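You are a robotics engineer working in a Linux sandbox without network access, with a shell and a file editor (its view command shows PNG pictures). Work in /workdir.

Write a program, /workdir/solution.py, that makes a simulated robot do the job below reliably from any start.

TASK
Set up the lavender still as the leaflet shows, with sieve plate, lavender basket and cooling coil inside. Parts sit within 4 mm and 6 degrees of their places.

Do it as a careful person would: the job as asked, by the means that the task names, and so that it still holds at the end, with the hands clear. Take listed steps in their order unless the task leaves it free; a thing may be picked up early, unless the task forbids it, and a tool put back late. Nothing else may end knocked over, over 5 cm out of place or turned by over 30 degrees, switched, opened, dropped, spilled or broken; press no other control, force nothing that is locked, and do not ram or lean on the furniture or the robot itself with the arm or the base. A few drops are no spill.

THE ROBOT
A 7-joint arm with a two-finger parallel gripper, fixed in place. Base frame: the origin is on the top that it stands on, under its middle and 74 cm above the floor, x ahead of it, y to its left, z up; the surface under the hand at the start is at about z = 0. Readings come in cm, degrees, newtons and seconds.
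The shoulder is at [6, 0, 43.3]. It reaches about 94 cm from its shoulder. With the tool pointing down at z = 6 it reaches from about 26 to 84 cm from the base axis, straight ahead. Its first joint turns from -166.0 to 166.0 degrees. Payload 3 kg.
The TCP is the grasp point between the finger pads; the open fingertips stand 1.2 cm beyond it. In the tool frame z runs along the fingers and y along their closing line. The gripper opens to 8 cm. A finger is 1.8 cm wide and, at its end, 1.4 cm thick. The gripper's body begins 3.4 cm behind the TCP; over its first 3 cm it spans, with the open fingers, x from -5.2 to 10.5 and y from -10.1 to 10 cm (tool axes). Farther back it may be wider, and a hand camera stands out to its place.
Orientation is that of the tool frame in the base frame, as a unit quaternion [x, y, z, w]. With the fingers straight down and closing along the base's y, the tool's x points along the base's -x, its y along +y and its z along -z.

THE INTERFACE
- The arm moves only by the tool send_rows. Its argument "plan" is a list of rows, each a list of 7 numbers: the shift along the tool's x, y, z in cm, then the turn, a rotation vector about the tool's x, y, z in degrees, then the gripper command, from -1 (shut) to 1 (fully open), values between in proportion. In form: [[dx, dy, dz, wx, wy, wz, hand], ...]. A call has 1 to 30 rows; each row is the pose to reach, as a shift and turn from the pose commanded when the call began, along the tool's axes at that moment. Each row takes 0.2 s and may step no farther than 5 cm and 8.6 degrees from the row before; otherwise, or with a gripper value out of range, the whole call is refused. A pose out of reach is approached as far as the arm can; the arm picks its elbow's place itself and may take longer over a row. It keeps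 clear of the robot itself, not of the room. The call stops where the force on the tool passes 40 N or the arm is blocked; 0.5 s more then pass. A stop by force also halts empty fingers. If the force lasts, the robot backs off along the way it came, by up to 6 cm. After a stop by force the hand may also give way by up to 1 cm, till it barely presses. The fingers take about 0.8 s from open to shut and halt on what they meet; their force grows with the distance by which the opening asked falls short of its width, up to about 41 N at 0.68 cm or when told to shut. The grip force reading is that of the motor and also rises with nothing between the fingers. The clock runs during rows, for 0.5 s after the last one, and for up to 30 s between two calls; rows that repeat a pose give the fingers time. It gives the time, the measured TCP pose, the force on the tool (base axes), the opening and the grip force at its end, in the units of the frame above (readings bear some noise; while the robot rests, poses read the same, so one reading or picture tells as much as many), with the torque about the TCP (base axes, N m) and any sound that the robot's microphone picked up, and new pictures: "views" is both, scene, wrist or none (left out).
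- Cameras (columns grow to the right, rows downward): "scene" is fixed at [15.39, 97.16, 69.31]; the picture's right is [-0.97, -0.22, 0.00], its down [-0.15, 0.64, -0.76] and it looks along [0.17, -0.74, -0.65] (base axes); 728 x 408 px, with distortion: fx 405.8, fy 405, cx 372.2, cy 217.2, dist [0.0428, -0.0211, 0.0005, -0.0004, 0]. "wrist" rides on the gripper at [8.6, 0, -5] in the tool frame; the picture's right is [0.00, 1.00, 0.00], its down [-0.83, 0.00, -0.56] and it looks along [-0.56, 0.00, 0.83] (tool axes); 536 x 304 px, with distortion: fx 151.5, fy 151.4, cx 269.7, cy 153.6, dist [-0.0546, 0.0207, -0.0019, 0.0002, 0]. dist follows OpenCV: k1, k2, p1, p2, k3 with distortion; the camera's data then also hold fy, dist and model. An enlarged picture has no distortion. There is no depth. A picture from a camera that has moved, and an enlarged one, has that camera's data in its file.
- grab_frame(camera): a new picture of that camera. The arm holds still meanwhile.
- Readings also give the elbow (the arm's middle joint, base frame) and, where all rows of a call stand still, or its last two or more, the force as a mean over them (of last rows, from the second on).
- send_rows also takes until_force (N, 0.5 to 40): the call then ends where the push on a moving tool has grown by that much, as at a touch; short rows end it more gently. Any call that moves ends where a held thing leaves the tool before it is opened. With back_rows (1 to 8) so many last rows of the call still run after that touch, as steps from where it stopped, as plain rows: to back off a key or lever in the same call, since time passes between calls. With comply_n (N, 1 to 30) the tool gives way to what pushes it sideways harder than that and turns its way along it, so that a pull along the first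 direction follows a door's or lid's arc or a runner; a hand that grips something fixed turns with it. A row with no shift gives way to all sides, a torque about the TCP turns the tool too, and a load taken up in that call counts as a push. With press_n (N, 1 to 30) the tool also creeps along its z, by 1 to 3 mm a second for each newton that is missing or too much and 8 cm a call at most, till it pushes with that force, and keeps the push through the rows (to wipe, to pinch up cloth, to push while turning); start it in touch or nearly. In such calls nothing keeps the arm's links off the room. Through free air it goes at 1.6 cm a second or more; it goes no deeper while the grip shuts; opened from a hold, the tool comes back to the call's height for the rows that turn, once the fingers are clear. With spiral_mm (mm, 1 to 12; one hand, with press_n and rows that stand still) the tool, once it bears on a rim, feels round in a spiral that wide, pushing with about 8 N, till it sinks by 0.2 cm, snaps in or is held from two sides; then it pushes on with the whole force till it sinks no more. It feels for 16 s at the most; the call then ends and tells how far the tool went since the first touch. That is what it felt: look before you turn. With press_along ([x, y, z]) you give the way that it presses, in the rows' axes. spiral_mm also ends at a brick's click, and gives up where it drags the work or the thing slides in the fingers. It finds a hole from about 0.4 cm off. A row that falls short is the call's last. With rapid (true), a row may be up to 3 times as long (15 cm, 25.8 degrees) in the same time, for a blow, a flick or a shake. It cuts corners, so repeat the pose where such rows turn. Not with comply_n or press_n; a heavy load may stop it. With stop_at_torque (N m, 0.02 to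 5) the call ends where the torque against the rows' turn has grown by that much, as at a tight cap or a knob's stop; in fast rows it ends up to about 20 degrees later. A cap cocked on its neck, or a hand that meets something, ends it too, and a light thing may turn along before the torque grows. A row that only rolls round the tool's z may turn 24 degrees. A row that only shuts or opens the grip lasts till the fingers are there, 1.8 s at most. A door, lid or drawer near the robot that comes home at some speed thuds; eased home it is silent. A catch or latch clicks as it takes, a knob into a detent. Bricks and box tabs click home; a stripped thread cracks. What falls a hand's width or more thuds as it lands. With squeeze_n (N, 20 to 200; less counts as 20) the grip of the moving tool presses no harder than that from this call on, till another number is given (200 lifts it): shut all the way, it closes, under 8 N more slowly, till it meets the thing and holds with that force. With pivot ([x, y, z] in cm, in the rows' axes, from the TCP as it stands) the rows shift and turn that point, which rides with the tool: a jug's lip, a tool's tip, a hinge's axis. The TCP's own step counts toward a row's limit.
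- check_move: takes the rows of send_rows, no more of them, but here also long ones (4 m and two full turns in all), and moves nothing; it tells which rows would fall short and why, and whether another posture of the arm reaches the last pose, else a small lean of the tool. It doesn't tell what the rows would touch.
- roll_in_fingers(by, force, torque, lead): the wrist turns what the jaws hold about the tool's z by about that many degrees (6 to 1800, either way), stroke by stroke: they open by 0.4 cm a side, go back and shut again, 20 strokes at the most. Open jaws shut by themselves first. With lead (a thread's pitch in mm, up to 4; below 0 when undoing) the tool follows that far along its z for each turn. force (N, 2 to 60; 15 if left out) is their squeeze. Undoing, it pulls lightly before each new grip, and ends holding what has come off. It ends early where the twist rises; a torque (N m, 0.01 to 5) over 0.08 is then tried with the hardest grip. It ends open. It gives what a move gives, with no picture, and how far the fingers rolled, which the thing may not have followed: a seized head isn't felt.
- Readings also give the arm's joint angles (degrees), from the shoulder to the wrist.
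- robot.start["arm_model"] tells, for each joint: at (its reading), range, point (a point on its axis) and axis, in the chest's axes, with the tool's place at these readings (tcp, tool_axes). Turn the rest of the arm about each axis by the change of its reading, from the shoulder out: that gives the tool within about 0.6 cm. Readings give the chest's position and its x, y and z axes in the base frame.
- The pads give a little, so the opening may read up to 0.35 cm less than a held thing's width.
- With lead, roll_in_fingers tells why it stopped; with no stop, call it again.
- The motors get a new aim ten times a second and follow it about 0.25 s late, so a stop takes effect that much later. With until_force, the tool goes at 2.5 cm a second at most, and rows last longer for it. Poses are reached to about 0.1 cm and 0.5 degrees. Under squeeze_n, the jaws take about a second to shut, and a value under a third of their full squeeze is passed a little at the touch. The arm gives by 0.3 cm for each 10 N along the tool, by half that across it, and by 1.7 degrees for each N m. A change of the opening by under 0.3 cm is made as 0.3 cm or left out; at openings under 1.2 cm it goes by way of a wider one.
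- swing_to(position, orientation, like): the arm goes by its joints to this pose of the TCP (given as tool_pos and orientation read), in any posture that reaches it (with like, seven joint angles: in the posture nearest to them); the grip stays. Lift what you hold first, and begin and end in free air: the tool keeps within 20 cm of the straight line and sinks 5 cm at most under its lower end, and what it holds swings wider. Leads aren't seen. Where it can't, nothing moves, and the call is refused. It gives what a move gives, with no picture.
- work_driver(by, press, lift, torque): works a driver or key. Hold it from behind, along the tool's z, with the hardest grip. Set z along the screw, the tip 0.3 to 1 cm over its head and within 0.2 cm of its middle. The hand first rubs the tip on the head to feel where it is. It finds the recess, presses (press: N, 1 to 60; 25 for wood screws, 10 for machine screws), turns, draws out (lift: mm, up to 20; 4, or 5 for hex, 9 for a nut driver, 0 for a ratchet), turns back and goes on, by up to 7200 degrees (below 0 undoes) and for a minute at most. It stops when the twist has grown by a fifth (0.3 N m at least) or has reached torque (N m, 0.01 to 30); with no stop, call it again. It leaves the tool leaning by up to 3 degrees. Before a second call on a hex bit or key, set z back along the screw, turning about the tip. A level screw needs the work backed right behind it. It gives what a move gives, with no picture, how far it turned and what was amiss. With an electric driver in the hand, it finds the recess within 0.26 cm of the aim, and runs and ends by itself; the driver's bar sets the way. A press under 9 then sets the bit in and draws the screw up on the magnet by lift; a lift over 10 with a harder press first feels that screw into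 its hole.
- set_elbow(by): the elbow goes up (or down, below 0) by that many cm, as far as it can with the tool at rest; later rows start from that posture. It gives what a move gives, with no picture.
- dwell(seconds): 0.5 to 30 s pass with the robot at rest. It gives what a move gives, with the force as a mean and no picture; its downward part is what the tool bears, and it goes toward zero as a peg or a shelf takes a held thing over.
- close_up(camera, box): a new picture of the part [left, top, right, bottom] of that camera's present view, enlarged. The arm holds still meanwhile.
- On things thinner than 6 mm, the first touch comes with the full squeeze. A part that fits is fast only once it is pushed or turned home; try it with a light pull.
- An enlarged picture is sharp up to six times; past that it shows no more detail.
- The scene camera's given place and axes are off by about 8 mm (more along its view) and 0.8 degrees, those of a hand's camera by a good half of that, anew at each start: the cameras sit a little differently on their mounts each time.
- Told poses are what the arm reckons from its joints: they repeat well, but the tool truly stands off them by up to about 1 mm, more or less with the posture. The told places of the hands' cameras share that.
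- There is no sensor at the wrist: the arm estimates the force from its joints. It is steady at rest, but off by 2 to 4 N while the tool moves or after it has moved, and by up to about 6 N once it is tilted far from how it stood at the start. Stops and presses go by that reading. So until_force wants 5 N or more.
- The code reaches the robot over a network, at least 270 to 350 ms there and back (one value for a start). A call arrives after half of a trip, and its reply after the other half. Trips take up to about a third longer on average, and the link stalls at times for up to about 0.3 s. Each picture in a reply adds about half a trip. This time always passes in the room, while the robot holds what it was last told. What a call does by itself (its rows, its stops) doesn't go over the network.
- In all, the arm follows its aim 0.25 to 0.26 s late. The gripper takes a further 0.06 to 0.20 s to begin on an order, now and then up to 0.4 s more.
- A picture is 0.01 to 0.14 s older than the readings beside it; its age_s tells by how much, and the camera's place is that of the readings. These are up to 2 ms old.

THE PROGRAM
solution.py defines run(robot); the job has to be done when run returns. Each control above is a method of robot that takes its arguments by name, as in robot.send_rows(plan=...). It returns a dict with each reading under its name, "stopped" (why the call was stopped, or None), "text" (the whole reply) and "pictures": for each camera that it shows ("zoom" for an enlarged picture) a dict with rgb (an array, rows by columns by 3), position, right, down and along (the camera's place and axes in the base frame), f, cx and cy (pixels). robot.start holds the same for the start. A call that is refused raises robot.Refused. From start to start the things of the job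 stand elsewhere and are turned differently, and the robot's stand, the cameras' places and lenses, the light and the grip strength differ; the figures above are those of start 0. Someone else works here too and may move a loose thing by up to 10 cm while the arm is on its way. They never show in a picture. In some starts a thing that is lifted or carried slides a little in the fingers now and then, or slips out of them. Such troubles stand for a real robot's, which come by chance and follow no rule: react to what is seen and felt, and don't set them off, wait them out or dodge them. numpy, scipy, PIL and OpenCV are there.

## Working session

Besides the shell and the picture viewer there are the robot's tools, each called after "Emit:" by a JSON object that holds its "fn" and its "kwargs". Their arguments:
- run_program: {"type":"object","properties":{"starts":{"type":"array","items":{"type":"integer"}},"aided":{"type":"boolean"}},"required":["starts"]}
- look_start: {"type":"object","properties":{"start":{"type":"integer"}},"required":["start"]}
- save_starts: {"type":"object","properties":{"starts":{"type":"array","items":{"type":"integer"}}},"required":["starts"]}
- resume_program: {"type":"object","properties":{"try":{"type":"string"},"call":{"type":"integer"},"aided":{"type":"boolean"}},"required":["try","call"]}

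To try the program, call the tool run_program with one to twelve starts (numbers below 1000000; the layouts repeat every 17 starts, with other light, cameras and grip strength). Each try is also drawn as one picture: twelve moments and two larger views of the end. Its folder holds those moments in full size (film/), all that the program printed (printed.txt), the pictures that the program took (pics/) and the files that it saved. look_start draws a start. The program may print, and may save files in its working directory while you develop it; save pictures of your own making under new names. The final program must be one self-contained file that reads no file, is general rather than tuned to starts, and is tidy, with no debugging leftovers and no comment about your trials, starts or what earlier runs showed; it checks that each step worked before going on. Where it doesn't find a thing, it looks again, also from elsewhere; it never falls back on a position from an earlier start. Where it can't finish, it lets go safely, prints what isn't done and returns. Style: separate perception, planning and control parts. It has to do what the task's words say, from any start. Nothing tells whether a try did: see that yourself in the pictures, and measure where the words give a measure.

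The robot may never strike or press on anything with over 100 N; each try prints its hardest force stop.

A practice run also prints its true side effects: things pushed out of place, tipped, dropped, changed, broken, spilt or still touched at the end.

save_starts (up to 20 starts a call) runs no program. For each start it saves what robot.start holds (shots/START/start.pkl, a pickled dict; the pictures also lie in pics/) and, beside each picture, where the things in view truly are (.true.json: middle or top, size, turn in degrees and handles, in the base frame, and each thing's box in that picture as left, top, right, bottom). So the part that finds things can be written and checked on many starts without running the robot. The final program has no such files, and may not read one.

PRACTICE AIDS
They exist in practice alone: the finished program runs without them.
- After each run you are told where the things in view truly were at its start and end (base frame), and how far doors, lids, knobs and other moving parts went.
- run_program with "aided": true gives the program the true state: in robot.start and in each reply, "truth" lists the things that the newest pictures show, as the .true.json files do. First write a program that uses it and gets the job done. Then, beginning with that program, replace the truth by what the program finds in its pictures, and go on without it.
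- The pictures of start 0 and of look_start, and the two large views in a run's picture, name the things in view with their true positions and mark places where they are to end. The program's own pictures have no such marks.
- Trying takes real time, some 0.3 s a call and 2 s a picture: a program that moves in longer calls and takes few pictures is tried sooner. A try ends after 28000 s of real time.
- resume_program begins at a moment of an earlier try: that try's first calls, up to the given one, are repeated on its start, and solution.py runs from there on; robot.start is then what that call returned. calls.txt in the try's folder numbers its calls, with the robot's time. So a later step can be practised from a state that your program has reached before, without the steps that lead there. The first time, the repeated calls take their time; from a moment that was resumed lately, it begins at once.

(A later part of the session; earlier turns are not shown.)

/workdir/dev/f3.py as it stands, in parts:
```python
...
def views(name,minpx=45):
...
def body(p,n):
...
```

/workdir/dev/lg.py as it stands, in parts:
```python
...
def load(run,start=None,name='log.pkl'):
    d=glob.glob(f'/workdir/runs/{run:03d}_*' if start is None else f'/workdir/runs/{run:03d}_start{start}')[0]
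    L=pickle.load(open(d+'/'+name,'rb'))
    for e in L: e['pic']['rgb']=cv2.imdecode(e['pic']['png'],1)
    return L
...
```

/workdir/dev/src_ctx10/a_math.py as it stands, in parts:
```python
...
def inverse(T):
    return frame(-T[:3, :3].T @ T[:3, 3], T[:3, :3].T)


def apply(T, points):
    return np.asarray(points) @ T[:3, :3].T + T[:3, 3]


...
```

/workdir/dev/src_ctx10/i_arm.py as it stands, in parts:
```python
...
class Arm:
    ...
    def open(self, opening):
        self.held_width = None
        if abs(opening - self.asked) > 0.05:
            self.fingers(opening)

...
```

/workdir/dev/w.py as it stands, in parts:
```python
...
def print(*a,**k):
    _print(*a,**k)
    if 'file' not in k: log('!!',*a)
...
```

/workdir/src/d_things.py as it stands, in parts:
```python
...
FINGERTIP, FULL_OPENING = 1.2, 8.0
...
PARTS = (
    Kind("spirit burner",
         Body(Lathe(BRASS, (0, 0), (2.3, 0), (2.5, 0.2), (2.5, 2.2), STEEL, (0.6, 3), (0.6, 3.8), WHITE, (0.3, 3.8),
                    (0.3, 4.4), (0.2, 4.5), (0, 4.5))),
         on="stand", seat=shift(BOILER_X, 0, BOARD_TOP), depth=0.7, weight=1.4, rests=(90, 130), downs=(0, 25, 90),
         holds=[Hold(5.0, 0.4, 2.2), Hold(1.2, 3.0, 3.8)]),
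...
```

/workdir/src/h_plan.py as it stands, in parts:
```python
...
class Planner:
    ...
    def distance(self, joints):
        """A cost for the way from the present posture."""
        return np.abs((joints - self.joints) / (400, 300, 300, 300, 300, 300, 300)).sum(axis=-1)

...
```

View /workdir/v/a.png

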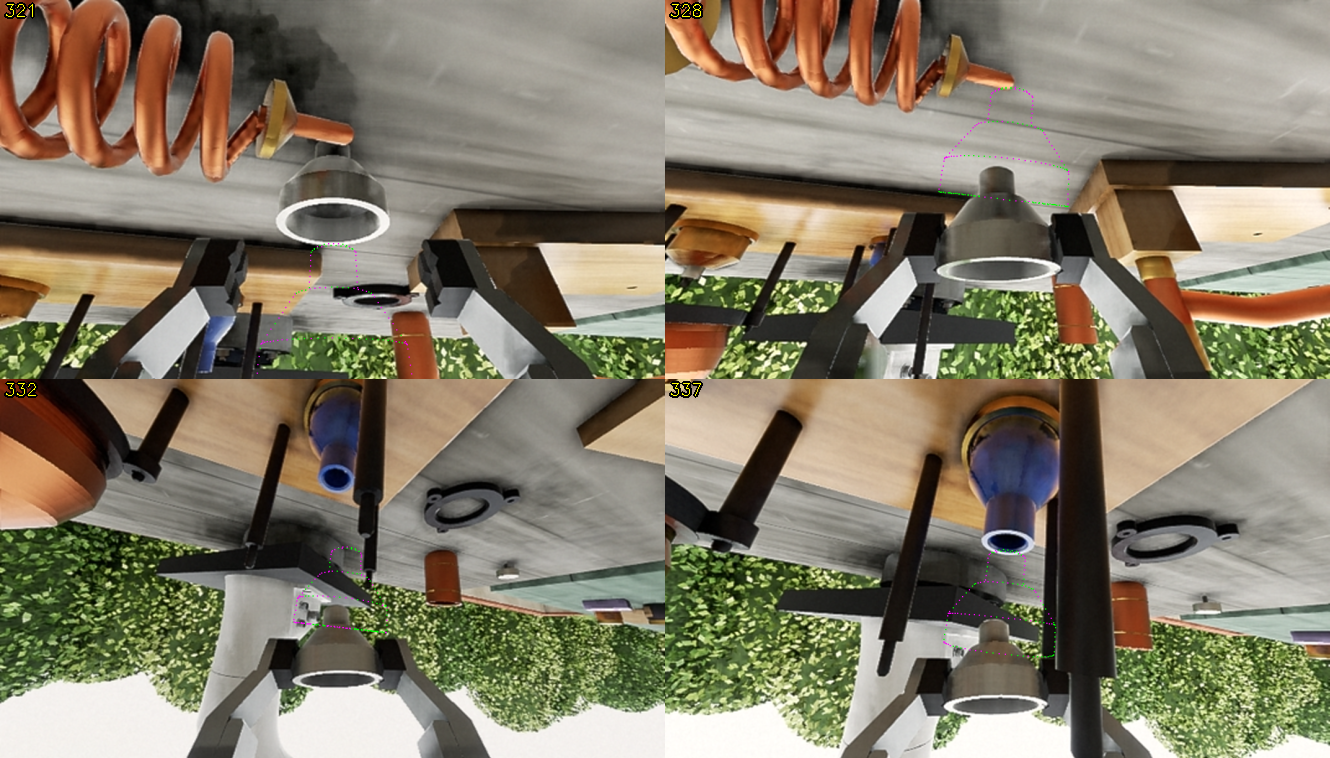

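```bash
cd /workdir && cat src/d_things.py | sed -n 1,140p; grep -n "def wedges" -A22 src/h_plan.py; grep -n "def grasps_of" -A45 src/h_plan.py
```

```text
# ======================================================================
# What is known beforehand: the robot's own shape and the shapes of the things
# ======================================================================

FINGERTIP, FULL_OPENING = 1.2, 8.0
PAD_AHEAD, PAD_BEHIND, PAD_ASIDE = 1.1, 0.6, 0.85  # how far a pad reaches from the TCP
LENS = np.array([8.6, 0.0, -5.0])
CLEAR_SIGHT = unit([-0.4, 0.0, 0.92])  # a line of sight from the lens that passes well clear of the fingers

PALM = Body(
    Box(HAND, (-1.85, 1.85), (-10.2, 10.2), (-3.4, -5.0)),
    Box(HAND, (-2.25, 2.25), (-10.4, 10.4), (-5.0, -7.0)),
    Box(HAND, (-2.8, 2.8), (-10.4, 10.4), (-7.0, -10.0)),
    Box(HAND, (-3.5, 3.5), (-10.0, 10.0), (-10.0, -15.0)),
    Box(HAND, (-5.3, -2.0), (-2.1, 2.1), (-4.3, -8.5)),
    Box(HAND, (-1.4, 1.4), (-1.4, 1.4), (-1.4, 1.4), at=shift(9.0, 0, -6.6) @ turn(y=-34)),
    Box(HAND, (0, 6.5), (-0.7, 0.7), (-0.7, 0.7), at=shift(2.5, 0, -9.6) @ turn(y=-23)),
    tube(HAND, 4.8, (0, 0, -10.5), (0, 0, -18)),
)


@functools.lru_cache(maxsize=None)
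def fingers_at(opening):
    """The fingers in the tool's frame when they are this far apart."""
    boxes = []
    for side in (0, 180):
        at = turn(z=side) @ shift(y=opening / 2)
        boxes += [Box(HAND, (-0.9, 0.9), (0, 1.45), (-0.7, FINGERTIP), at=at),
                  Box(HAND, (-1.0, 1.0), (-0.55, 0), (-2.2, 0), at=at @ shift(0, 1.45, -0.6) @ turn(x=33)),
                  Box(HAND, (-1.05, 1.05), (1.1, 2.65), (-3.4, -2.2), at=at)]
    return Body(*boxes)


PLINTH = Body(Box(IRON, (-20, 15), (-12.8, 22), (7, 10)), tube(IRON, 12.0, (0, 0, 0), (0, 0, 7)),
              tube(IRON, 3.5, (-16, 17.5, 10), (-16, 17.5, 100)), tube(HAND, 8.0, (5, 0, 10), (5, 0, 46)))


class Hold:
    """A stretch of a part, from `low` to `high` along the z of `at`, that the pads can squeeze along its y.

    Between the two `blind` tilts of the hand, the camera would see too little of the part."""

    def __init__(self, width, low, high, at=None, cost=0.0, blind=(0, 0)):
        self.width, self.low, self.high, self.cost, self.blind = width, low, high, cost, blind
        self.at = np.eye(4) if at is None else at


class Kind:
    """A kind of thing. `period` is the turn after which it looks the same (0: round); `bulk` is the room it takes.

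    A part goes `depth` deep into its `seat`, a pose in the frame of the thing that it stands `on`.
    `weight` is its centre of mass, `rests` are the tilts in which it can lie on the table, `downs` those in which it
    may be let go there, the most upright first, and `stowed` is its pose on the parts board, if that has a hole for it.
    A part with a `dial` is round but for the needle on its top, which has this heading."""

    def __init__(self, name, body, period=0, bulk=None, on=None, seat=None, depth=0.0, holds=(), weight=0.0, rests=(),
                 downs=(0,), stowed=None, dial=None):
        self.name, self.body, self.bulk, self.downs, self.dial = name, body, bulk or body, downs, dial
        self.round, self.period = not period, period if dial is None else 360
        self.on, self.seat, self.depth, self.holds, self.rests, self.stowed = on, seat, depth, holds, rests, stowed
        self.weight = np.array([0.0, 0.0, weight]) if np.isscalar(weight) else np.array(weight, float)

    def points(self):
        return self.bulk.surface(0.6 if self.on else 0.9 if self.bulk.reach < 25 else 2.5)

    def colours(self):
        """The materials by which it stands out from the table."""
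        shapes = self.body.shapes if self.on else self.body.shapes[:1]
        materials = {material for shape in shapes for material in shape.materials}
        return list(materials - {STEEL, WHITE, IRON} or materials)

    def spins(self, pose):
        """All the poses in which it looks as it does in this one."""
        return [pose @ turn(z=a) for a in range(0, 360, self.period or 10)]

    def spun(self, pose, near):
        """Of all the poses in which it looks as it does in `pose`, the one most like `near`."""
        relative = pose[:3, :3].T @ near[:3, :3]
        angle = math.degrees(math.atan2(relative[1, 0] - relative[0, 1], relative[0, 0] + relative[1, 1]))
        return pose @ turn(z=round(angle / self.period) * self.period if self.period else angle)

    def alike(self, first, second, distance, angle):
        """Whether it looks the same in two poses, to within this distance of its middle and this angle."""
        centred = [pose @ frame(self.body.middle) for pose in (self.spun(first, second), second)]
        return close(*centred, distance, angle)

    def attitudes(self, tilt, step):
        """Its poses on the table at this tilt and at headings `step` apart, with its middle over the origin."""
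        pose = turn(x=tilt)
        middle = apply(pose, self.body.middle)
        pose = moved(pose, [-middle[0], -middle[1], -apply(pose, self.body.corners)[:, 2].min()])
        span = 360 if tilt % 180 else 1 if self.round else self.period
        return [turn(z=yaw) @ pose for yaw in np.arange(0, span, step)]


BOILER_X, COOLER_X, BOARD_TOP, POST_ANGLES = -7.0, 9.0, 2.2, (90, 210, 330)
NECK_SPAN = COOLER_X - BOILER_X
SOCKETS = (0, 0, 7.0), (0, 0, 14.0)  # the mouths for the swan neck, on the dome and on the coil


def station(x, spread, shoulder, bore):
    """Three posts with pins round a brass ring."""
    z = BOARD_TOP
    posts = [Lathe(IRON, (0, z), (0.45, z), (0.45, shoulder), (0.22, shoulder), (0.22, shoulder + 1.17),
                   (0.13, shoulder + 1.4), (0, shoulder + 1.4), at=frame(level(a) * spread + [x, 0, 0]))
             for a in POST_ANGLES]
    return [Lathe(BRASS, (bore, z), (bore + 0.28, z), (bore + 0.28, z + 0.6), (bore, z + 0.6), at=shift(x)), *posts]


def ring_kind(name, inner, outer, spread, seat):
    lugs = [Lathe(IRON, (0.4, 0), (0.74, 0), (0.74, 1), (0.27, 1), (0.27, 0.2), at=frame(level(a) * spread))
            for a in POST_ANGLES]
    body = Body(Lathe(IRON, (inner, 0), (outer, 0), (outer, 1), (inner + 0.12, 1), (inner, 0.88)), *lugs)
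    holds = [Hold(outer - inner, 0, 1, turn(z=aside) @ shift(y=-(inner + outer) / 2) @ turn(z=flip), abs(aside) / 100)
             for aside in (0, -14, 14, -28, 28) for flip in (0, 180)]
    return Kind(name, body, 120, on="stand", seat=seat, depth=1.4, holds=holds, weight=0.5)


def swan_neck_body():
    bends = [(0, 0, 7.4), (5.05, 0, 7.85), (11.05, 0, 7.05), (15.5, 0, 5.6), (NECK_SPAN, 0, 3.8), (NECK_SPAN, 0, 1.8)]
    return Body(
        Lathe(BRASS, (0, 3.8), (0.42, 3.8), (0.55, 3.95), (0.55, 5.2), (1, 5.2), (1, 5.55), COPPER, (0.9, 5.55),
              BRASS, (0.9, 8.5), (0.9, 10.1), (0.54, 10.1), (0.34, 9.9), (0.34, 8), (0, 8)),
        Lathe(BRASS, (0, 0), (0.42, 0), (0.55, 0.15), (0.55, 1.4), (1, 1.4), (1, 1.8), (0, 1.8), at=shift(NECK_SPAN)),
        *[tube(COPPER, 0.64, a, b) for a, b in zip(bends, bends[1:])])


def swan_neck_holds():
    """On the sloping tube, from above or from either side, and on the thermometer's socket."""
    rolls, slope = (0, -15, 15, -30, 30, -60, 60, -90, 90), 7.6
    return ([Hold(1.28, -0.3, 0.3, shift(7.0, 0, 7.6) @ turn(x=roll) @ turn(z=flip - slope * level(roll)[1]), abs(roll) / 25)
             for flip in (0, 180) for roll in rolls] + [Hold(1.8, 8.5, 10.1, turn(z=side), 3) for side in (-90, 90)])


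STAND = Kind("stand", Body(Box(WOOD, (-16.94, 16.94), (-8.46, 8.46), (0, BOARD_TOP - 0.18)),
                           *station(BOILER_X, 5.8, 8.0, 2.72), *station(COOLER_X, 4.6, 12.0, 2.42)), 360)

# The parts, in the order of the leaflet.
99:def wedges(kind, hold, tool):
100-    """Whether the closing fingers would meet a wider piece of the part beyond the stretch that they are to hold."""
101-    faces = np.meshgrid(np.linspace(-0.9, 0.9, 13), np.array([-1, 1]) * (hold.width / 2 + 0.04), np.linspace(-0.7, FINGERTIP, 13))
102-    faces = apply(tool, np.stack(faces, axis=-1).reshape(-1, 3))
103-    along = apply(inverse(hold.at), faces)[:, 2]
104-    return np.any((kind.bulk.distance(faces) < 0) & ((along < hold.low) | (along > hold.high)))
105-
106-
107-@functools.lru_cache(maxsize=None)
108-def grasps_of(kind, fallen=False):
109-    """The ways to hold a part, the handiest first. A thin piece of a fallen part may be taken with the fingertips."""
110-    found = []
111-    tilts = [0] + [sign * t for t in (8, 15, 22, 30, 40, 50, 60, 75, 90, 110, 130, 150) for sign in (-1, 1)] + [180]
112-    for hold, tilt, back in itertools.product(kind.holds, tilts, (0.0, 0.4, 0.75, 0.95) if fallen else (0.0,)):
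113-        cosine, sine = np.abs(level(tilt)[:2]) + 1e-9
114-        beyond = (PAD_AHEAD - back) * sine + PAD_ASIDE * cosine  # how far the pads reach past the middle of the piece
115-        if hold.blind[0] < tilt < hold.blind[1] or back and (back * hold.width > 1.5 or sine < 0.45 or beyond < 0.55):
116-            continue
117-        ahead, behind = (min(reach / cosine, PAD_ASIDE / sine) for reach in (PAD_AHEAD - back, PAD_BEHIND + back))
118-        length = hold.high - hold.low
119-        for reserve in (0.55, 0.72, *np.arange(0.95, 2.0, 0.25), *np.arange(2.4, length + 0.5, 0.8)):
120-            overlap = min(reserve, length) - max(reserve - ahead - behind, 0)
121-            height = hold.high - reserve + ahead if abs(tilt) <= 90 else hold.low + reserve - ahead
108:def grasps_of(kind, fallen=False):
109-    """The ways to hold a part, the handiest first. A thin piece of a fallen part may be taken with the fingertips."""
110-    found = []
111-    tilts = [0] + [sign * t for t in (8, 15, 22, 30, 40, 50, 60, 75, 90, 110, 130, 150) for sign in (-1, 1)] + [180]
112-    for hold, tilt, back in itertools.product(kind.holds, tilts, (0.0, 0.4, 0.75, 0.95) if fallen else (0.0,)):
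113-        cosine, sine = np.abs(level(tilt)[:2]) + 1e-9
114-        beyond = (PAD_AHEAD - back) * sine + PAD_ASIDE * cosine  # how far the pads reach past the middle of the piece
115-        if hold.blind[0] < tilt < hold.blind[1] or back and (back * hold.width > 1.5 or sine < 0.45 or beyond < 0.55):
116-            continue
117-        ahead, behind = (min(reach / cosine, PAD_ASIDE / sine) for reach in (PAD_AHEAD - back, PAD_BEHIND + back))
118-        length = hold.high - hold.low
119-        for reserve in (0.55, 0.72, *np.arange(0.95, 2.0, 0.25), *np.arange(2.4, length + 0.5, 0.8)):
120-            overlap = min(reserve, length) - max(reserve - ahead - behind, 0)
121-            height = hold.high - reserve + ahead if abs(tilt) <= 90 else hold.low + reserve - ahead
122-            tool = hold.at @ tool_down((0, 0, height), 0, tilt) @ shift(z=-back)
123-            if (overlap > min(0.5, 0.9 * length) and hand_distance(tool, hold.width + 0.6, columns_of(kind.points)) > 0.1
124-                    and not wedges(kind, hold, tool) and kind.bulk.distance(apply(tool, [LENS]))[0] > LENS_ROOM):
125-                above = np.clip((tool[2, 3] - kind.weight[2]) / 2, -1, 1)
126-                cost = (hold.cost + min(abs(tilt), 90) / 30 + 0.5 * (1 - above) + 2 * max(min(length, 1.5) - overlap, 0)
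127-                        + 6 * max(FULL_RESERVE - reserve, 0) ** 2 + 6 * back ** 2)
128-                found.append(Grasp(cost, tool, hold.width))
129-    return sorted(found, key=lambda grasp: grasp.cost)
130-
131-
132-def load_of(kind, grasp):
133-    """Points on the part, in the tool's frame."""
134-    return apply(inverse(grasp.tool), kind.bulk.surface(1.0))
135-
136-
137-class Planner:
138-    """Plans for one part among the other things, from the posture that the arm has now."""
139-
140-    def __init__(self, kinematics, things, table, joints, failed=()):
141-        self.kinematics, self.table, self.joints, self.failed = kinematics, table, np.asarray(joints), failed
142-        self.space = Space(kinematics, things)
143-
144-    def distance(self, joints):
145-        """A cost for the way from the present posture."""
146-        return np.abs((joints - self.joints) / (400, 300, 300, 300, 300, 300, 300)).sum(axis=-1)
147-
148-    def effort(self, joints):
149-        return self.kinematics.strain(joints) + self.distance(joints)
150-
151-    def transfer(self, kind, pose, depth, goals):
152-        """The best grasp with which the part can be taken from `depth` deep in a seat and set at one of the goals."""
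153-        best, bound, patience = None, COSTLIEST + max([0] + [goal.cost for goal in goals]), np.inf
```

```bash
cd /workdir && sed -n 140,240p src/d_things.py; sed -n 1,207p src/c_shapes.py | grep -n "def \|class "
```

```text
# The parts, in the order of the leaflet.
PARTS = (
    Kind("spirit burner",
         Body(Lathe(BRASS, (0, 0), (2.3, 0), (2.5, 0.2), (2.5, 2.2), STEEL, (0.6, 3), (0.6, 3.8), WHITE, (0.3, 3.8),
                    (0.3, 4.4), (0.2, 4.5), (0, 4.5))),
         on="stand", seat=shift(BOILER_X, 0, BOARD_TOP), depth=0.7, weight=1.4, rests=(90, 130), downs=(0, 25, 90),
         holds=[Hold(5.0, 0.4, 2.2), Hold(1.2, 3.0, 3.8)]),
    ring_kind("large ring", 4.0, 5.2, 5.8, shift(BOILER_X, 0, 8.0)),
    Kind("boiler",
         Body(Lathe(COPPER, (0, 0), (3.55, 0), (3.9, 0.45), (3.9, 0.9), (4.7, 0.9), (4.7, 1.2), (5, 2.15), (5, 3.4),
                    (4.3, 4.8), (2.9, 5.8), BRASS, (2.9, 6.2), (2.9, 7.8), (2.68, 7.8), COPPER, (2.6, 7.68), (2.6, 6.2),
                    (2, 6.2), (2, 5.8), (3, 4), (3, 0.5), (0, 0.5))),
         on="large ring", seat=shift(z=0.1), depth=0.9, weight=3.3, rests=(90, 115, 180), downs=(0, 15, 90),
         holds=[Hold(5.8, 5.8, 7.8)]),
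    Kind("sieve plate",
         Body(Lathe(STEEL, (0, 0), (2.35, 0), (2.5, 0.15), (2.5, 0.3), (0.59, 0.3), (0.59, 2.28), (0.5, 2.4), (0, 2.4))),
         on="boiler", seat=shift(z=6.2), depth=1.6, weight=0.5, rests=(132,), downs=(0, 30, 55, 132),
         holds=[Hold(1.2, 0.3, 2.4), Hold(5.0, 0.0, 0.3, cost=3)]),
    Kind("short column",
         Body(Lathe(BRASS, (2.2, 0), (2.4, 0), (2.52, 0.15), (2.52, 1.1), (2.88, 1.1), COPPER, (2.85, 1.9), (2.85, 7.5),
                    (2.65, 7.5), (2.55, 7.38), (2.55, 2.25), (1.93, 2.25), BRASS, (1.93, 2.1), (2.2, 1.9))),
         on="boiler", seat=shift(z=6.72), depth=1.1, weight=3.5, rests=(90, 180), downs=(0, 90),
         holds=[Hold(5.7, 2.0, 7.5)]),
    Kind("lavender basket",
         Body(Lathe(PURPLE, (0, 0), (2.37, 0), STEEL, (2.37, 3.87), (2.37, 4), PURPLE, (2.21, 4), STEEL, (0.59, 4),
                    (0.59, 6.97), (0.5, 7.1), (0, 7.1))),
         on="short column", seat=shift(z=2.28), depth=5.2, weight=2.4, rests=(90,), downs=(0, 90),
         holds=[Hold(1.2, 4.0, 7.1), Hold(4.7, 0.2, 4.0, cost=3)]),
    Kind("onion dome",
         Body(Lathe(BRASS, (2.25, 0), (2.36, 0), (2.48, 0.15), (2.48, 1), (2.85, 1), COPPER, (2.85, 1.3), (3.4, 1.9),
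                    (3.57, 2.65), (3.4, 3.5), (2.72, 4.3), BRASS, (1.09, 5.2), (1.09, 7), (0.82, 7), COPPER,
                    (0.63, 6.78), (0.63, 4.5), (2.25, 3))),
         on="short column", seat=shift(z=6.5), depth=1.0, weight=2.9, rests=(65, 123), downs=(0, 65),
         holds=[Hold(2.15, 5.2, 7.0), Hold(7.1, 1.9, 3.5, cost=4)]),
    Kind("blue flask",
         Body(Lathe(BLUE, (0, 0), (1.95, 0), (2.2, 0.3), (2.2, 2), (1.15, 3.42), (1.15, 5.2), (0.89, 5.2),
                    (0.78, 5.07), (0.78, 3.4), (0, 3.4))),
         on="stand", seat=shift(COOLER_X, 0, BOARD_TOP), depth=0.7, weight=1.9, rests=(90, 109, 180),
         downs=(0, 15, 90), holds=[Hold(2.3, 3.45, 5.2), Hold(4.4, 0.3, 2.0, cost=3)]),
    Kind("funnel",
         Body(Lathe(WHITE, (0.32, 0), (0.62, 0), (0.75, 0.12), (0.75, 1.4), (1.2, 1.4), (2, 2.6), (2, 3.6), (1.68, 3.6),
                    (1.68, 2.6), (0.32, 1.55))),
         on="blue flask", seat=shift(z=3.8), depth=1.4, weight=2.2, rests=(62, 90, 180), downs=(0, 62, 85, 105),
         stowed=shift(8, -7, 0.6), holds=[Hold(4.0, 2.6, 3.6), Hold(1.5, 0.1, 1.4, cost=3)]),
    ring_kind("small ring", 2.67, 4.0, 4.6, shift(COOLER_X, 0, 12.0)),
    Kind("tall cooler",
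         Body(Lathe(COPPER, (0.42, 0), (2.25, 0), (2.58, 0.33), (2.58, 0.9), (2.9, 0.9), BRASS, (2.9, 2.95),
                    COPPER, (2.9, 3.05), BRASS, (2.9, 7.95), COPPER, (2.9, 8.05), (2.9, 10), (2.73, 10), (2.6, 9.76),
                    (2.6, 1.2), (1.38, 1.2), (0.42, 0.6))),
         on="small ring", seat=shift(z=0.1), depth=0.9, weight=4.3, rests=(90, 180), downs=(0, 90),
         holds=[Hold(5.8, 1.0, 10.0)]),
    Kind("cooling coil",
         Body(Lathe(COPPER, (0, 0), (0.25, 0), (0.35, 0.1), BRASS, (0.35, 2), (1.17, 2.55), (1.17, 2.9), (0, 2.9)),
              tube(COPPER, 1.9, (0, 0, 3.6), (0, 0, 9.7)),
              Lathe(BRASS, (0, 11), (2.5, 11), (2.5, 11.3), (1.09, 11.3), (1.09, 14), (0.82, 14), (0.63, 13.78),
                    (0.63, 12), (0, 12))),
         on="tall cooler", seat=shift(z=-1.6), depth=11.6, weight=8.0, rests=(86,), downs=(86,), stowed=shift(1, -7),
         holds=[Hold(2.15, 11.4, 14.0, blind=(-100, -35)), Hold(3.9, 5.0, 9.7, cost=3)]),
    Kind("swan neck", swan_neck_body(), 360, on="onion dome", seat=shift(z=1.8), depth=1.4, weight=(6.9, 0, 6.2),
         rests=(90, -90), downs=(90, -90), stowed=shift(z=0.6),
         holds=swan_neck_holds()),
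    Kind("thermometer",
         Body(Lathe(STEEL, (0, 0), (0.18, 0), (0.3, 0.1), (0.3, 1.5), (1.67, 1.5), (1.67, 2.7), WHITE, (1.62, 2.8),
                    (0, 2.8))),
         on="swan neck", seat=shift(z=8.6), depth=1.5, weight=2.1, rests=(45, 90, 180), downs=(0, 45, 70, 100),
         stowed=shift(15, -7, 0.5), dial=200.0,
         holds=[Hold(3.33, 1.5, 2.8, turn(z=a)) for a in range(0, 360, 20)]
         + [Hold(0.6, 0.1, 1.5, turn(z=a), 3) for a in range(0, 360, 45)]),
)

# What else stands on the table. The wall is behind the leaflet.
PARTS_BOARD = Kind("parts board", Body(Box(WOOD, (-2.5, 18.5), (-9.5, 2.5), (0, 2)),
                                       Box(WOOD, (-2, 2), (-2, 2), (2, 5.8))), 360)
HOLE_DEPTH = 2.0
SHEET = Box(PRINT, (-21.1, 21.1), (0, 0.2), (0, 30.3), at=shift(0, -9.6, 0.2) @ turn(x=-29.5))
LEAFLET = Kind("leaflet", Body(SHEET), 360, bulk=Body(SHEET, Box(WHITE, (-21.1, 21.1), (-5, 9.7), (0, 8))))
WALL = Kind("wall", Body(Box(TABLE, (-30, 110), (9.5, 9.6), (0, 70))), 360)
PLANT = Kind("lavender plant",
             Body(Lathe(CLAY, (0, 0), (4, 0), (5.3, 8), (5.45, 10.3), (4.9, 10.3), IRON, (4.3, 8.2), (0, 8.2))),
             bulk=Body(Lathe(CLAY, (0, 0), (4, 0), (5.6, 10), (9.3, 14), (9.3, 23), (7.5, 27), (7, 32.5), (0, 32.5))))
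PHIAL = Kind("oil phial", Body(Lathe(GLASS, (0, 0), (1.7, 0), WHITE, (1.7, 1.3), GLASS, (1.7, 4.3), (1.7, 4.8),
                                     (0.9, 6.3), IRON, (0.9, 6.55), (0.9, 8), (0, 8))))


class Thing:
    """A thing of some kind; its pose is None while it is unknown."""

    def __init__(self, kind, pose=None):
        self.kind, self.name, self.pose, self.seated = kind, kind.name, pose, False

    @property
    def middle(self):
        return apply(self.pose, self.kind.body.middle)

8:class Lathe:
12:    def __init__(self, *outline, at=None, rims=True):
34:    def edges(self, eye, spacing):
59:    def _ring(a, place, direction, off):
60:        def spun(rz):
65:    def cast(self, origins, rays):
85:    def distance(self, points):
95:    def surface(self, spacing):
105:def tube(material, radius, a, b):
111:class Box:
112:    def __init__(self, material, x, y, z, at=None):
119:    def edges(self, eye, spacing):
131:    def cast(self, origins, rays):
137:    def distance(self, points):
141:    def surface(self, spacing):
147:class Body:
150:    def __init__(self, *shapes):
158:    def edges(self, eye, spacing):
170:    def cast(self, origins, rays):
184:    def distance(self, points):
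187:    def surface(self, spacing):
193:class Field:
196:    def __init__(self, body, cell, beyond=3.0):
204:    def nearest(self, columns):
```

```bash
cd /workdir/dev && cat > ih.py <<'E'
from vv import *
import sys
def padgap(kind,pose,tool,opening):
    out=[]
    for side in (-1,1):
        f=np.stack(np.meshgrid(np.linspace(-0.9,0.9,7),[side*opening/2],np.linspace(-0.7,FINGERTIP,7)),axis=-1).reshape(-1,3)
        out.append(kind.bulk.distance(apply(inverse(pose)@tool,f)).min())
    return np.array(out)
if __name__=='__main__':
  rows=[]
  for d in sorted(g for r in range(22,33) for g in glob.glob(f'/workdir/runs/{r:03d}_start*/views.pkl')):
    try: V=pickle.load(open(d,'rb'))
    except Exception as ex: continue
    for e in V:
        if e.get('held'):
            p=[s[1] for s in e['after'] if s[0]==e['held']][0]; k=[k for k in PARTS if k.name==e['held']][0]
            g=padgap(k,p,e['tool'],e['opening'])
            c=[u for u in e['truth'] if u['name'].endswith(k.name)]
            er=np.linalg.norm(apply(p,k.body.middle)-c[0]['centre']) if c else -1
            rows.append((d.split('/')[3],e['n'],k.name,g,er,e['opening']))
  G=np.array([r[3] for r in rows]); print(len(rows)); print(np.percentile(G.max(1),[1,10,50,90,99,99.5]),np.percentile(G.min(1),[.5,1,10,50,90,99]))
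  for r in rows:
    if r[3].max()>0.2 or r[3].min()<-0.4: print(r[:3],r[3],'err %.1f w%.1f'%r[4:])
E
OMP_NUM_THREADS=1 python3 ih.py | head -120
```

```text
2914
[-0.08 -0.02  0.04  0.13  0.87  2.7 ] [-0.24 -0.23 -0.17 -0.1  -0.03  0.52]
('024_start11', 417, 'swan neck') [-0.02  0.23] err 4.9 w1.3
('024_start11', 419, 'swan neck') [-0.02  0.23] err 4.9 w1.3
('024_start11', 421, 'swan neck') [-0.02  0.23] err 4.9 w1.3
('024_start11', 423, 'swan neck') [-0.02  0.23] err 4.9 w1.3
('024_start11', 425, 'swan neck') [-0.02  0.23] err 4.9 w1.3
('024_start11', 427, 'swan neck') [-0.02  0.23] err 4.9 w1.3
('024_start11', 429, 'swan neck') [-0.02  0.23] err 4.9 w1.3
('024_start11', 431, 'swan neck') [-0.02  0.23] err 4.9 w1.3
('024_start11', 433, 'swan neck') [-0.02  0.23] err 4.9 w1.3
('024_start11', 435, 'swan neck') [-0.02  0.23] err 4.9 w1.3
('024_start11', 437, 'swan neck') [-0.02  0.23] err 4.9 w1.3
('024_start11', 439, 'swan neck') [-0.02  0.23] err 4.9 w1.3
('024_start11', 441, 'swan neck') [-0.02  0.23] err 4.9 w1.3
('024_start11', 443, 'swan neck') [-0.02  0.23] err 4.9 w1.3
('024_start11', 445, 'swan neck') [-0.02  0.23] err 4.9 w1.3
('024_start11', 447, 'swan neck') [-0.02  0.23] err 4.9 w1.3
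('024_start11', 449, 'swan neck') [-0.02  0.23] err 4.9 w1.3
('024_start11', 451, 'swan neck') [-0.02  0.23] err 4.9 w1.3
('024_start11', 453, 'swan neck') [-0.02  0.23] err 4.9 w1.3
('024_start6', 172, 'short column') [0.43 0.42] err 0.1 w5.7
('027_start34', 426, 'cooling coil') [0.26 0.04] err 0.2 w4.1
('027_start34', 434, 'cooling coil') [0.23 0.08] err 0.3 w4.1
('028_start31', 396, 'cooling coil') [ 0.34 -0.01] err 0.3 w4.1
('028_start31', 398, 'cooling coil') [0.28 0.05] err 0.1 w4.1
('028_start31', 403, 'cooling coil') [0.28 0.05] err 0.3 w4.1
('028_start31', 405, 'cooling coil') [0.28 0.05] err 0.2 w4.1
('030_start107', 426, 'blue flask') [0.22 0.29] err 2.5 w2.2
('030_start107', 432, 'blue flask') [0.2  0.27] err 2.4 w2.2
('030_start107', 436, 'blue flask') [0.14 0.25] err 2.3 w2.2
('030_start107', 438, 'blue flask') [0.19 0.26] err 2.4 w2.2
('030_start107', 444, 'blue flask') [0.26 0.32] err 2.4 w2.2
('030_start107', 446, 'blue flask') [0.26 0.32] err 2.4 w2.2
('030_start107', 450, 'blue flask') [0.27 0.35] err 2.4 w2.2
('030_start107', 453, 'blue flask') [0.27 0.35] err 2.4 w2.2
('030_start107', 459, 'blue flask') [0.14 0.23] err 2.4 w2.2
('030_start107', 461, 'blue flask') [0.14 0.23] err 2.3 w2.2
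('030_start107', 466, 'blue flask') [0.14 0.23] err 2.3 w2.2
('030_start107', 469, 'blue flask') [0.14 0.23] err 2.3 w2.2
('030_start107', 474, 'blue flask') [0.14 0.23] err 2.3 w2.2
('030_start107', 479, 'blue flask') [0.27 0.3 ] err 2.5 w2.2
('030_start107', 483, 'blue flask') [0.21 0.29] err 2.4 w2.1
('030_start107', 489, 'blue flask') [0.16 0.25] err 2.4 w2.1
('030_start107', 494, 'blue flask') [0.16 0.25] err 2.4 w2.1
('030_start107', 498, 'blue flask') [0.16 0.26] err 2.4 w2.2
('030_start107', 503, 'blue flask') [0.3  0.31] err 2.5 w2.2
('030_start107', 505, 'blue flask') [0.3  0.31] err 2.5 w2.2
('030_start107', 510, 'blue flask') [0.2  0.18] err 2.3 w2.1
('030_start107', 513, 'blue flask') [0.2  0.18] err 2.2 w2.1
('030_start107', 518, 'blue flask') [0.2  0.18] err 2.2 w2.1
('030_start107', 523, 'blue flask') [0.2  0.18] err 2.2 w2.1
('031_start121', 1028, 'thermometer') [1.36 1.36] err -1.0 w3.3
('031_start121', 1029, 'thermometer') [2.92 2.88] err -1.0 w3.3
('031_start121', 1030, 'thermometer') [2.92 2.88] err -1.0 w3.3
('031_start121', 1031, 'thermometer') [2.92 2.88] err -1.0 w3.3
('031_start121', 1032, 'thermometer') [2.92 2.88] err -1.0 w3.3
('031_start121', 1033, 'thermometer') [2.92 2.88] err -1.0 w3.3
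('031_start121', 1034, 'thermometer') [2.92 2.88] err -1.0 w3.3
('031_start121', 1035, 'thermometer') [2.92 2.88] err -1.0 w3.3
('031_start121', 1036, 'thermometer') [2.92 2.88] err -1.0 w3.3
('031_start121', 1037, 'thermometer') [2.92 2.88] err -1.0 w3.3
('031_start121', 1038, 'thermometer') [2.92 2.88] err -1.0 w3.3
('031_start121', 1039, 'thermometer') [2.92 2.88] err -1.0 w3.3
('031_start121', 1040, 'thermometer') [2.92 2.88] err -1.0 w3.3
('031_start121', 1041, 'thermometer') [2.92 2.88] err -1.0 w3.3
('031_start121', 1042, 'thermometer') [2.92 2.88] err -1.0 w3.3
('031_start128', 494, 'swan neck') [0.18 0.34] err 1.6 w1.3
('031_start128', 501, 'swan neck') [-0.3  0.2] err 0.5 w1.3
('031_start128', 503, 'swan neck') [-0.3  0.2] err 0.5 w1.3
('031_start128', 749, 'thermometer') [1.98 2.  ] err 3.4 w0.5
('031_start128', 750, 'thermometer') [1.91 1.99] err 3.4 w0.5
('031_start128', 751, 'thermometer') [1.33 1.4 ] err 2.9 w0.5
('031_start128', 762, 'thermometer') [1.63 1.73] err 2.8 w0.5
('031_start128', 763, 'thermometer') [1.72 1.81] err 2.8 w0.5
('031_start128', 765, 'thermometer') [1.78 1.85] err 2.9 w0.5
('031_start128', 771, 'thermometer') [1.75 1.83] err 2.9 w0.5
('031_start128', 773, 'thermometer') [1.76 1.84] err 2.8 w0.5
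('031_start128', 805, 'thermometer') [0.32 0.41] err 3.3 w0.5
('031_start128', 807, 'thermometer') [0.32 0.41] err 3.3 w0.5
('031_start128', 810, 'thermometer') [3.09 3.12] err 4.5 w0.5
('031_start128', 811, 'thermometer') [2.49 2.52] err 3.9 w0.5
('031_start128', 817, 'thermometer') [2.45 2.5 ] err 3.9 w0.5
('031_start128', 823, 'thermometer') [2.45 2.5 ] err 3.9 w0.5
('031_start128', 825, 'thermometer') [2.45 2.5 ] err 3.8 w0.5
('031_start131', 627, 'swan neck') [ 0.24 -0.27] err 0.8 w1.3
('031_start131', 629, 'swan neck') [ 0.24 -0.27] err 0.8 w1.3
('031_start131', 631, 'swan neck') [ 0.24 -0.27] err 0.9 w1.3
('032_start143', 328, 'funnel') [0.69 0.35] err 3.1 w4.0
('032_start143', 332, 'funnel') [0.69 0.35] err 3.1 w4.0
('032_start143', 337, 'funnel') [0.87 0.52] err 3.2 w4.0
('032_start143', 340, 'funnel') [0.87 0.52] err 3.3 w4.0
('032_start143', 342, 'funnel') [0.87 0.52] err 3.3 w4.0
```

```bash
cd /workdir/dev && grep -nE "^ 1(6[5-9]|7[0-9]) " ../runs/024_start6/log.txt | cut -c1-200; grep -n "def distance" -A10 ../src/c_shapes.py | sed -n 1,50p; sed -n 1,98p ../src/h_plan.py
```

```text
81: 167  278s     refit short column s0.55 err[-0.05  0.01 -0.05] tilt 0.0/0
82: 172  283s   held [10, 20, 19, 20, 57] shift [ 1.39 -0.13 -2.18] [ 0.  -0.2  0. ] err[ 0.01  0.06 -0.06] tilt 0.1/0 toseat [  8.42  46.08 -14.82] 0.1 w5.66 F [-1.1 -0.9  0.1]
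83: 172  283s  insert short column c0.9 [25.99 14.67 14.82] tilt 30 [ 38. -19.  -0. 162.  -3.  67.  -3.]
84: 173  283s   stop swing_to the held thing left the tool; the commanded pose is now the  [-1.4, -1.7, -1.0] [34.55, 60.69, 9.37]
85: 174  284s !! short column: it has left the fingers
86: 174  284s  FIND short column
85:    def distance(self, points):
86-        """Distance from the surface, negative within the material."""
87-        r = np.hypot(points[:, 0], points[:, 1])[:, None] - self.start[:, 0]
88-        z = points[:, 2:] - self.start[:, 1]
89-        dr, dz = self.step.T
90-        share = np.clip((r * dr + z * dz) / self.length ** 2, 0, 1)
91-        distance = np.hypot(r - share * dr, z - share * dz).min(axis=1)
92-        crossings = ((z < 0) != (z < dz)) & ((r * dz - z * dr) * dz < 0)
93-        return np.where(crossings.sum(axis=1) % 2 == 1, -distance, distance)
94-
95-    def surface(self, spacing):
--
137:    def distance(self, points):
138-        beyond = np.abs(points) - self.half
139-        return np.linalg.norm(np.maximum(beyond, 0), axis=1) + np.minimum(beyond.max(axis=1), 0)
140-
141-    def surface(self, spacing):
142-        axes = [np.linspace(-h, h, math.ceil(2 * h / spacing) + 1) for h in self.half]
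143-        faces = [np.meshgrid(*[axis[[0, -1]] if k == flat else axis for k, axis in enumerate(axes)]) for flat in range(3)]
144-        return np.concatenate([np.stack(face, axis=-1).reshape(-1, 3) for face in faces])
145-
146-
147-class Body:
--
184:    def distance(self, points):
185-        return functools.reduce(np.minimum, (s.distance(apply(inverse(s.at), points)) for s in self.shapes))
186-
187-    def surface(self, spacing):
188-        if spacing not in self._surfaces:
189-            self._surfaces[spacing] = np.concatenate([apply(s.at, s.surface(spacing)) for s in self.shapes])
190-        return self._surfaces[spacing]
191-
192-
193-class Field:
194-    """A body's distances, tabled on a grid that reaches `beyond` it."""
# ======================================================================
# Planning: free space, grasps, ways in and out, and paths
# ======================================================================

TRAVEL_MARGIN = 2.0
JOINT_MARGIN = 4.5
LEAST_ROOM = 0.12
# How much wider than the part the fingers may open, and the cost of each gap.
PICK_GAPS, RELEASE_GAPS = {2.0: 0.0, 1.0: 0.5}, {1.2: 0.0, 0.7: 0.6, 0.45: 2.2}
FULL_RESERVE = 1.8  # how far a part in a deep grip can slide down before it leaves the pads
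PUSH_GAP, LENS_ROOM = 0.7, 3.0
COSTLIEST, LYING_COST = 35.0, 12.0  # a part that is put down on its side has yet to be stood up
LOOKOUT_HEIGHT = 13.5  # the empty hand comes in above every loose part

Grasp = namedtuple("Grasp", "cost tool width")  # the tool's pose in the part's frame
Goal = namedtuple("Goal", "pose depth cost", defaults=[0.0])  # where a part may be set, and how deep it goes in there
# The tool's offsets at which it is past a seat's mouth, in free air with the part, and in free air without it.
Route = namedtuple("Route", "mouth loaded empty")
# The part's pose and its depth in the seat there; the way in and out, and the posture in which that way begins.
Visit = namedtuple("Visit", "cost pose depth route joints opening")
Plan = namedtuple("Plan", "cost grasp pick place")
# The tool's pose where a push begins; its way; the offset and posture from which it comes; the part's likely pose after it.
Push = namedtuple("Push", "tool way above joints outcome")


PALM_FIELD, FINGER_FIELD = Field(PALM, 0.2), Field(Body(*fingers_at(0.0).shapes[:3]), 0.08)
HAND_CORNERS = np.concatenate([fingers_at(FULL_OPENING).corners, PALM.corners])


def hand_distance(tool, opening, columns):
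    """How far the hand is from the nearest of the points, which are the columns of an array."""
    back = inverse(tool).astype(np.float32)
    own = back[:3, :3] @ columns + back[:3, 3:]
    palm = PALM_FIELD.nearest(own)
    own[1] = np.abs(own[1]) - opening / 2
    return min(palm, FINGER_FIELD.nearest(own))


def columns_of(points):
    return np.ascontiguousarray(points.T, np.float32)


class Space:
    """The things on the table as clouds of points, with the room that the robot has among them."""

    PLINTH_POINTS = PLINTH.surface(1.2)
    PLINTH_COLUMNS = columns_of(PLINTH_POINTS[PLINTH_POINTS[:, 2] < 60])
    # Balls that cover the arm: the joint whose frame holds the ball, its place in that frame, its radius.
    BALLS = ((2, (4, 0, -12), 7.0), (3, (0, 0, 0), 8.5), (3, (-8, 0, 9), 7.0), (3, (-8, 0, 18), 7.0),
             (4, (0, 4, -11), 7.0), (4, (0, -4, -11), 7.0), (5, (0, 5, 0), 6.5), (5, (0, -5, 0), 6.5),
             (6, (0, 0, -4), 5.5), (6, (0, 0, 1), 5.5))

    def __init__(self, kinematics, things):
        self.kinematics, self.things = kinematics, things
        clouds = [apply(thing.pose, thing.kind.points) for thing in things]
        self.clouds = [columns_of(cloud) for cloud in clouds]
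        self.lows = np.array([cloud.min(axis=0) for cloud in clouds]).reshape(-1, 3)
        self.highs = np.array([cloud.max(axis=0) for cloud in clouds]).reshape(-1, 3)
        self.tree = cKDTree(np.concatenate(clouds + [self.PLINTH_POINTS]))

    def hand_room(self, tool, opening, limit=TRAVEL_MARGIN):
        """The room round the hand; the fingertips may come close to the table, and the robot shuns its plinth."""
        corners = apply(tool, HAND_CORNERS)
        low, high = corners.min(axis=0) - limit, corners.max(axis=0) + limit
        if low[2] + limit < 0.08:
            return 0.0
        room = min(limit, np.min(corners[:, 2] + np.where(HAND_CORNERS[:, 2] > -1, 0.9, -0.3)))
        for k in np.flatnonzero(np.all((self.lows < high) & (self.highs > low), axis=1)):
            room = min(room, hand_distance(tool, opening, self.clouds[k]))
            if room < 0:
                return room
        if low[0] < 16 and low[1] < 23 and high[1] > -14:
            room = min(room, hand_distance(tool, FULL_OPENING, self.PLINTH_COLUMNS) - 0.6)
        return room

    def load_room(self, tool, load, limit=TRAVEL_MARGIN):
        """The room round the points of a held part, which are given in the tool's frame."""
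        points = apply(tool, load)
        return min(limit, points[:, 2].min(), self.tree.query(points, distance_upper_bound=limit)[0].min())

    def clearance(self, points):
        """The room round some points, negative if they reach into a thing."""
        low, high = points.min(axis=0) - TRAVEL_MARGIN, points.max(axis=0) + TRAVEL_MARGIN
        near = [self.things[k] for k in np.flatnonzero(np.all((self.lows < high) & (self.highs > low), axis=1))]
        return min(TRAVEL_MARGIN, PLINTH.distance(points).min(),
                   *(thing.kind.bulk.distance(apply(inverse(thing.pose), points)).min() for thing in near))

    def arm_room(self, joints, limit=TRAVEL_MARGIN):
        frames = self.kinematics.frames(joints)
        centres = np.stack([frames[..., k, :3, :3] @ at + frames[..., k, :3, 3] for k, at, _ in self.BALLS], axis=-2)
        reach = np.minimum(self.tree.query(centres, distance_upper_bound=10 + limit)[0], centres[..., 2])
        return np.minimum((reach - [radius for _, _, radius in self.BALLS]).min(axis=-1), limit)

    def room(self, tool, opening, load, limit=TRAVEL_MARGIN):
        room = self.hand_room(tool, opening, limit)
        return room if load is None or room <= 0 else self.load_room(tool, load, room)
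```

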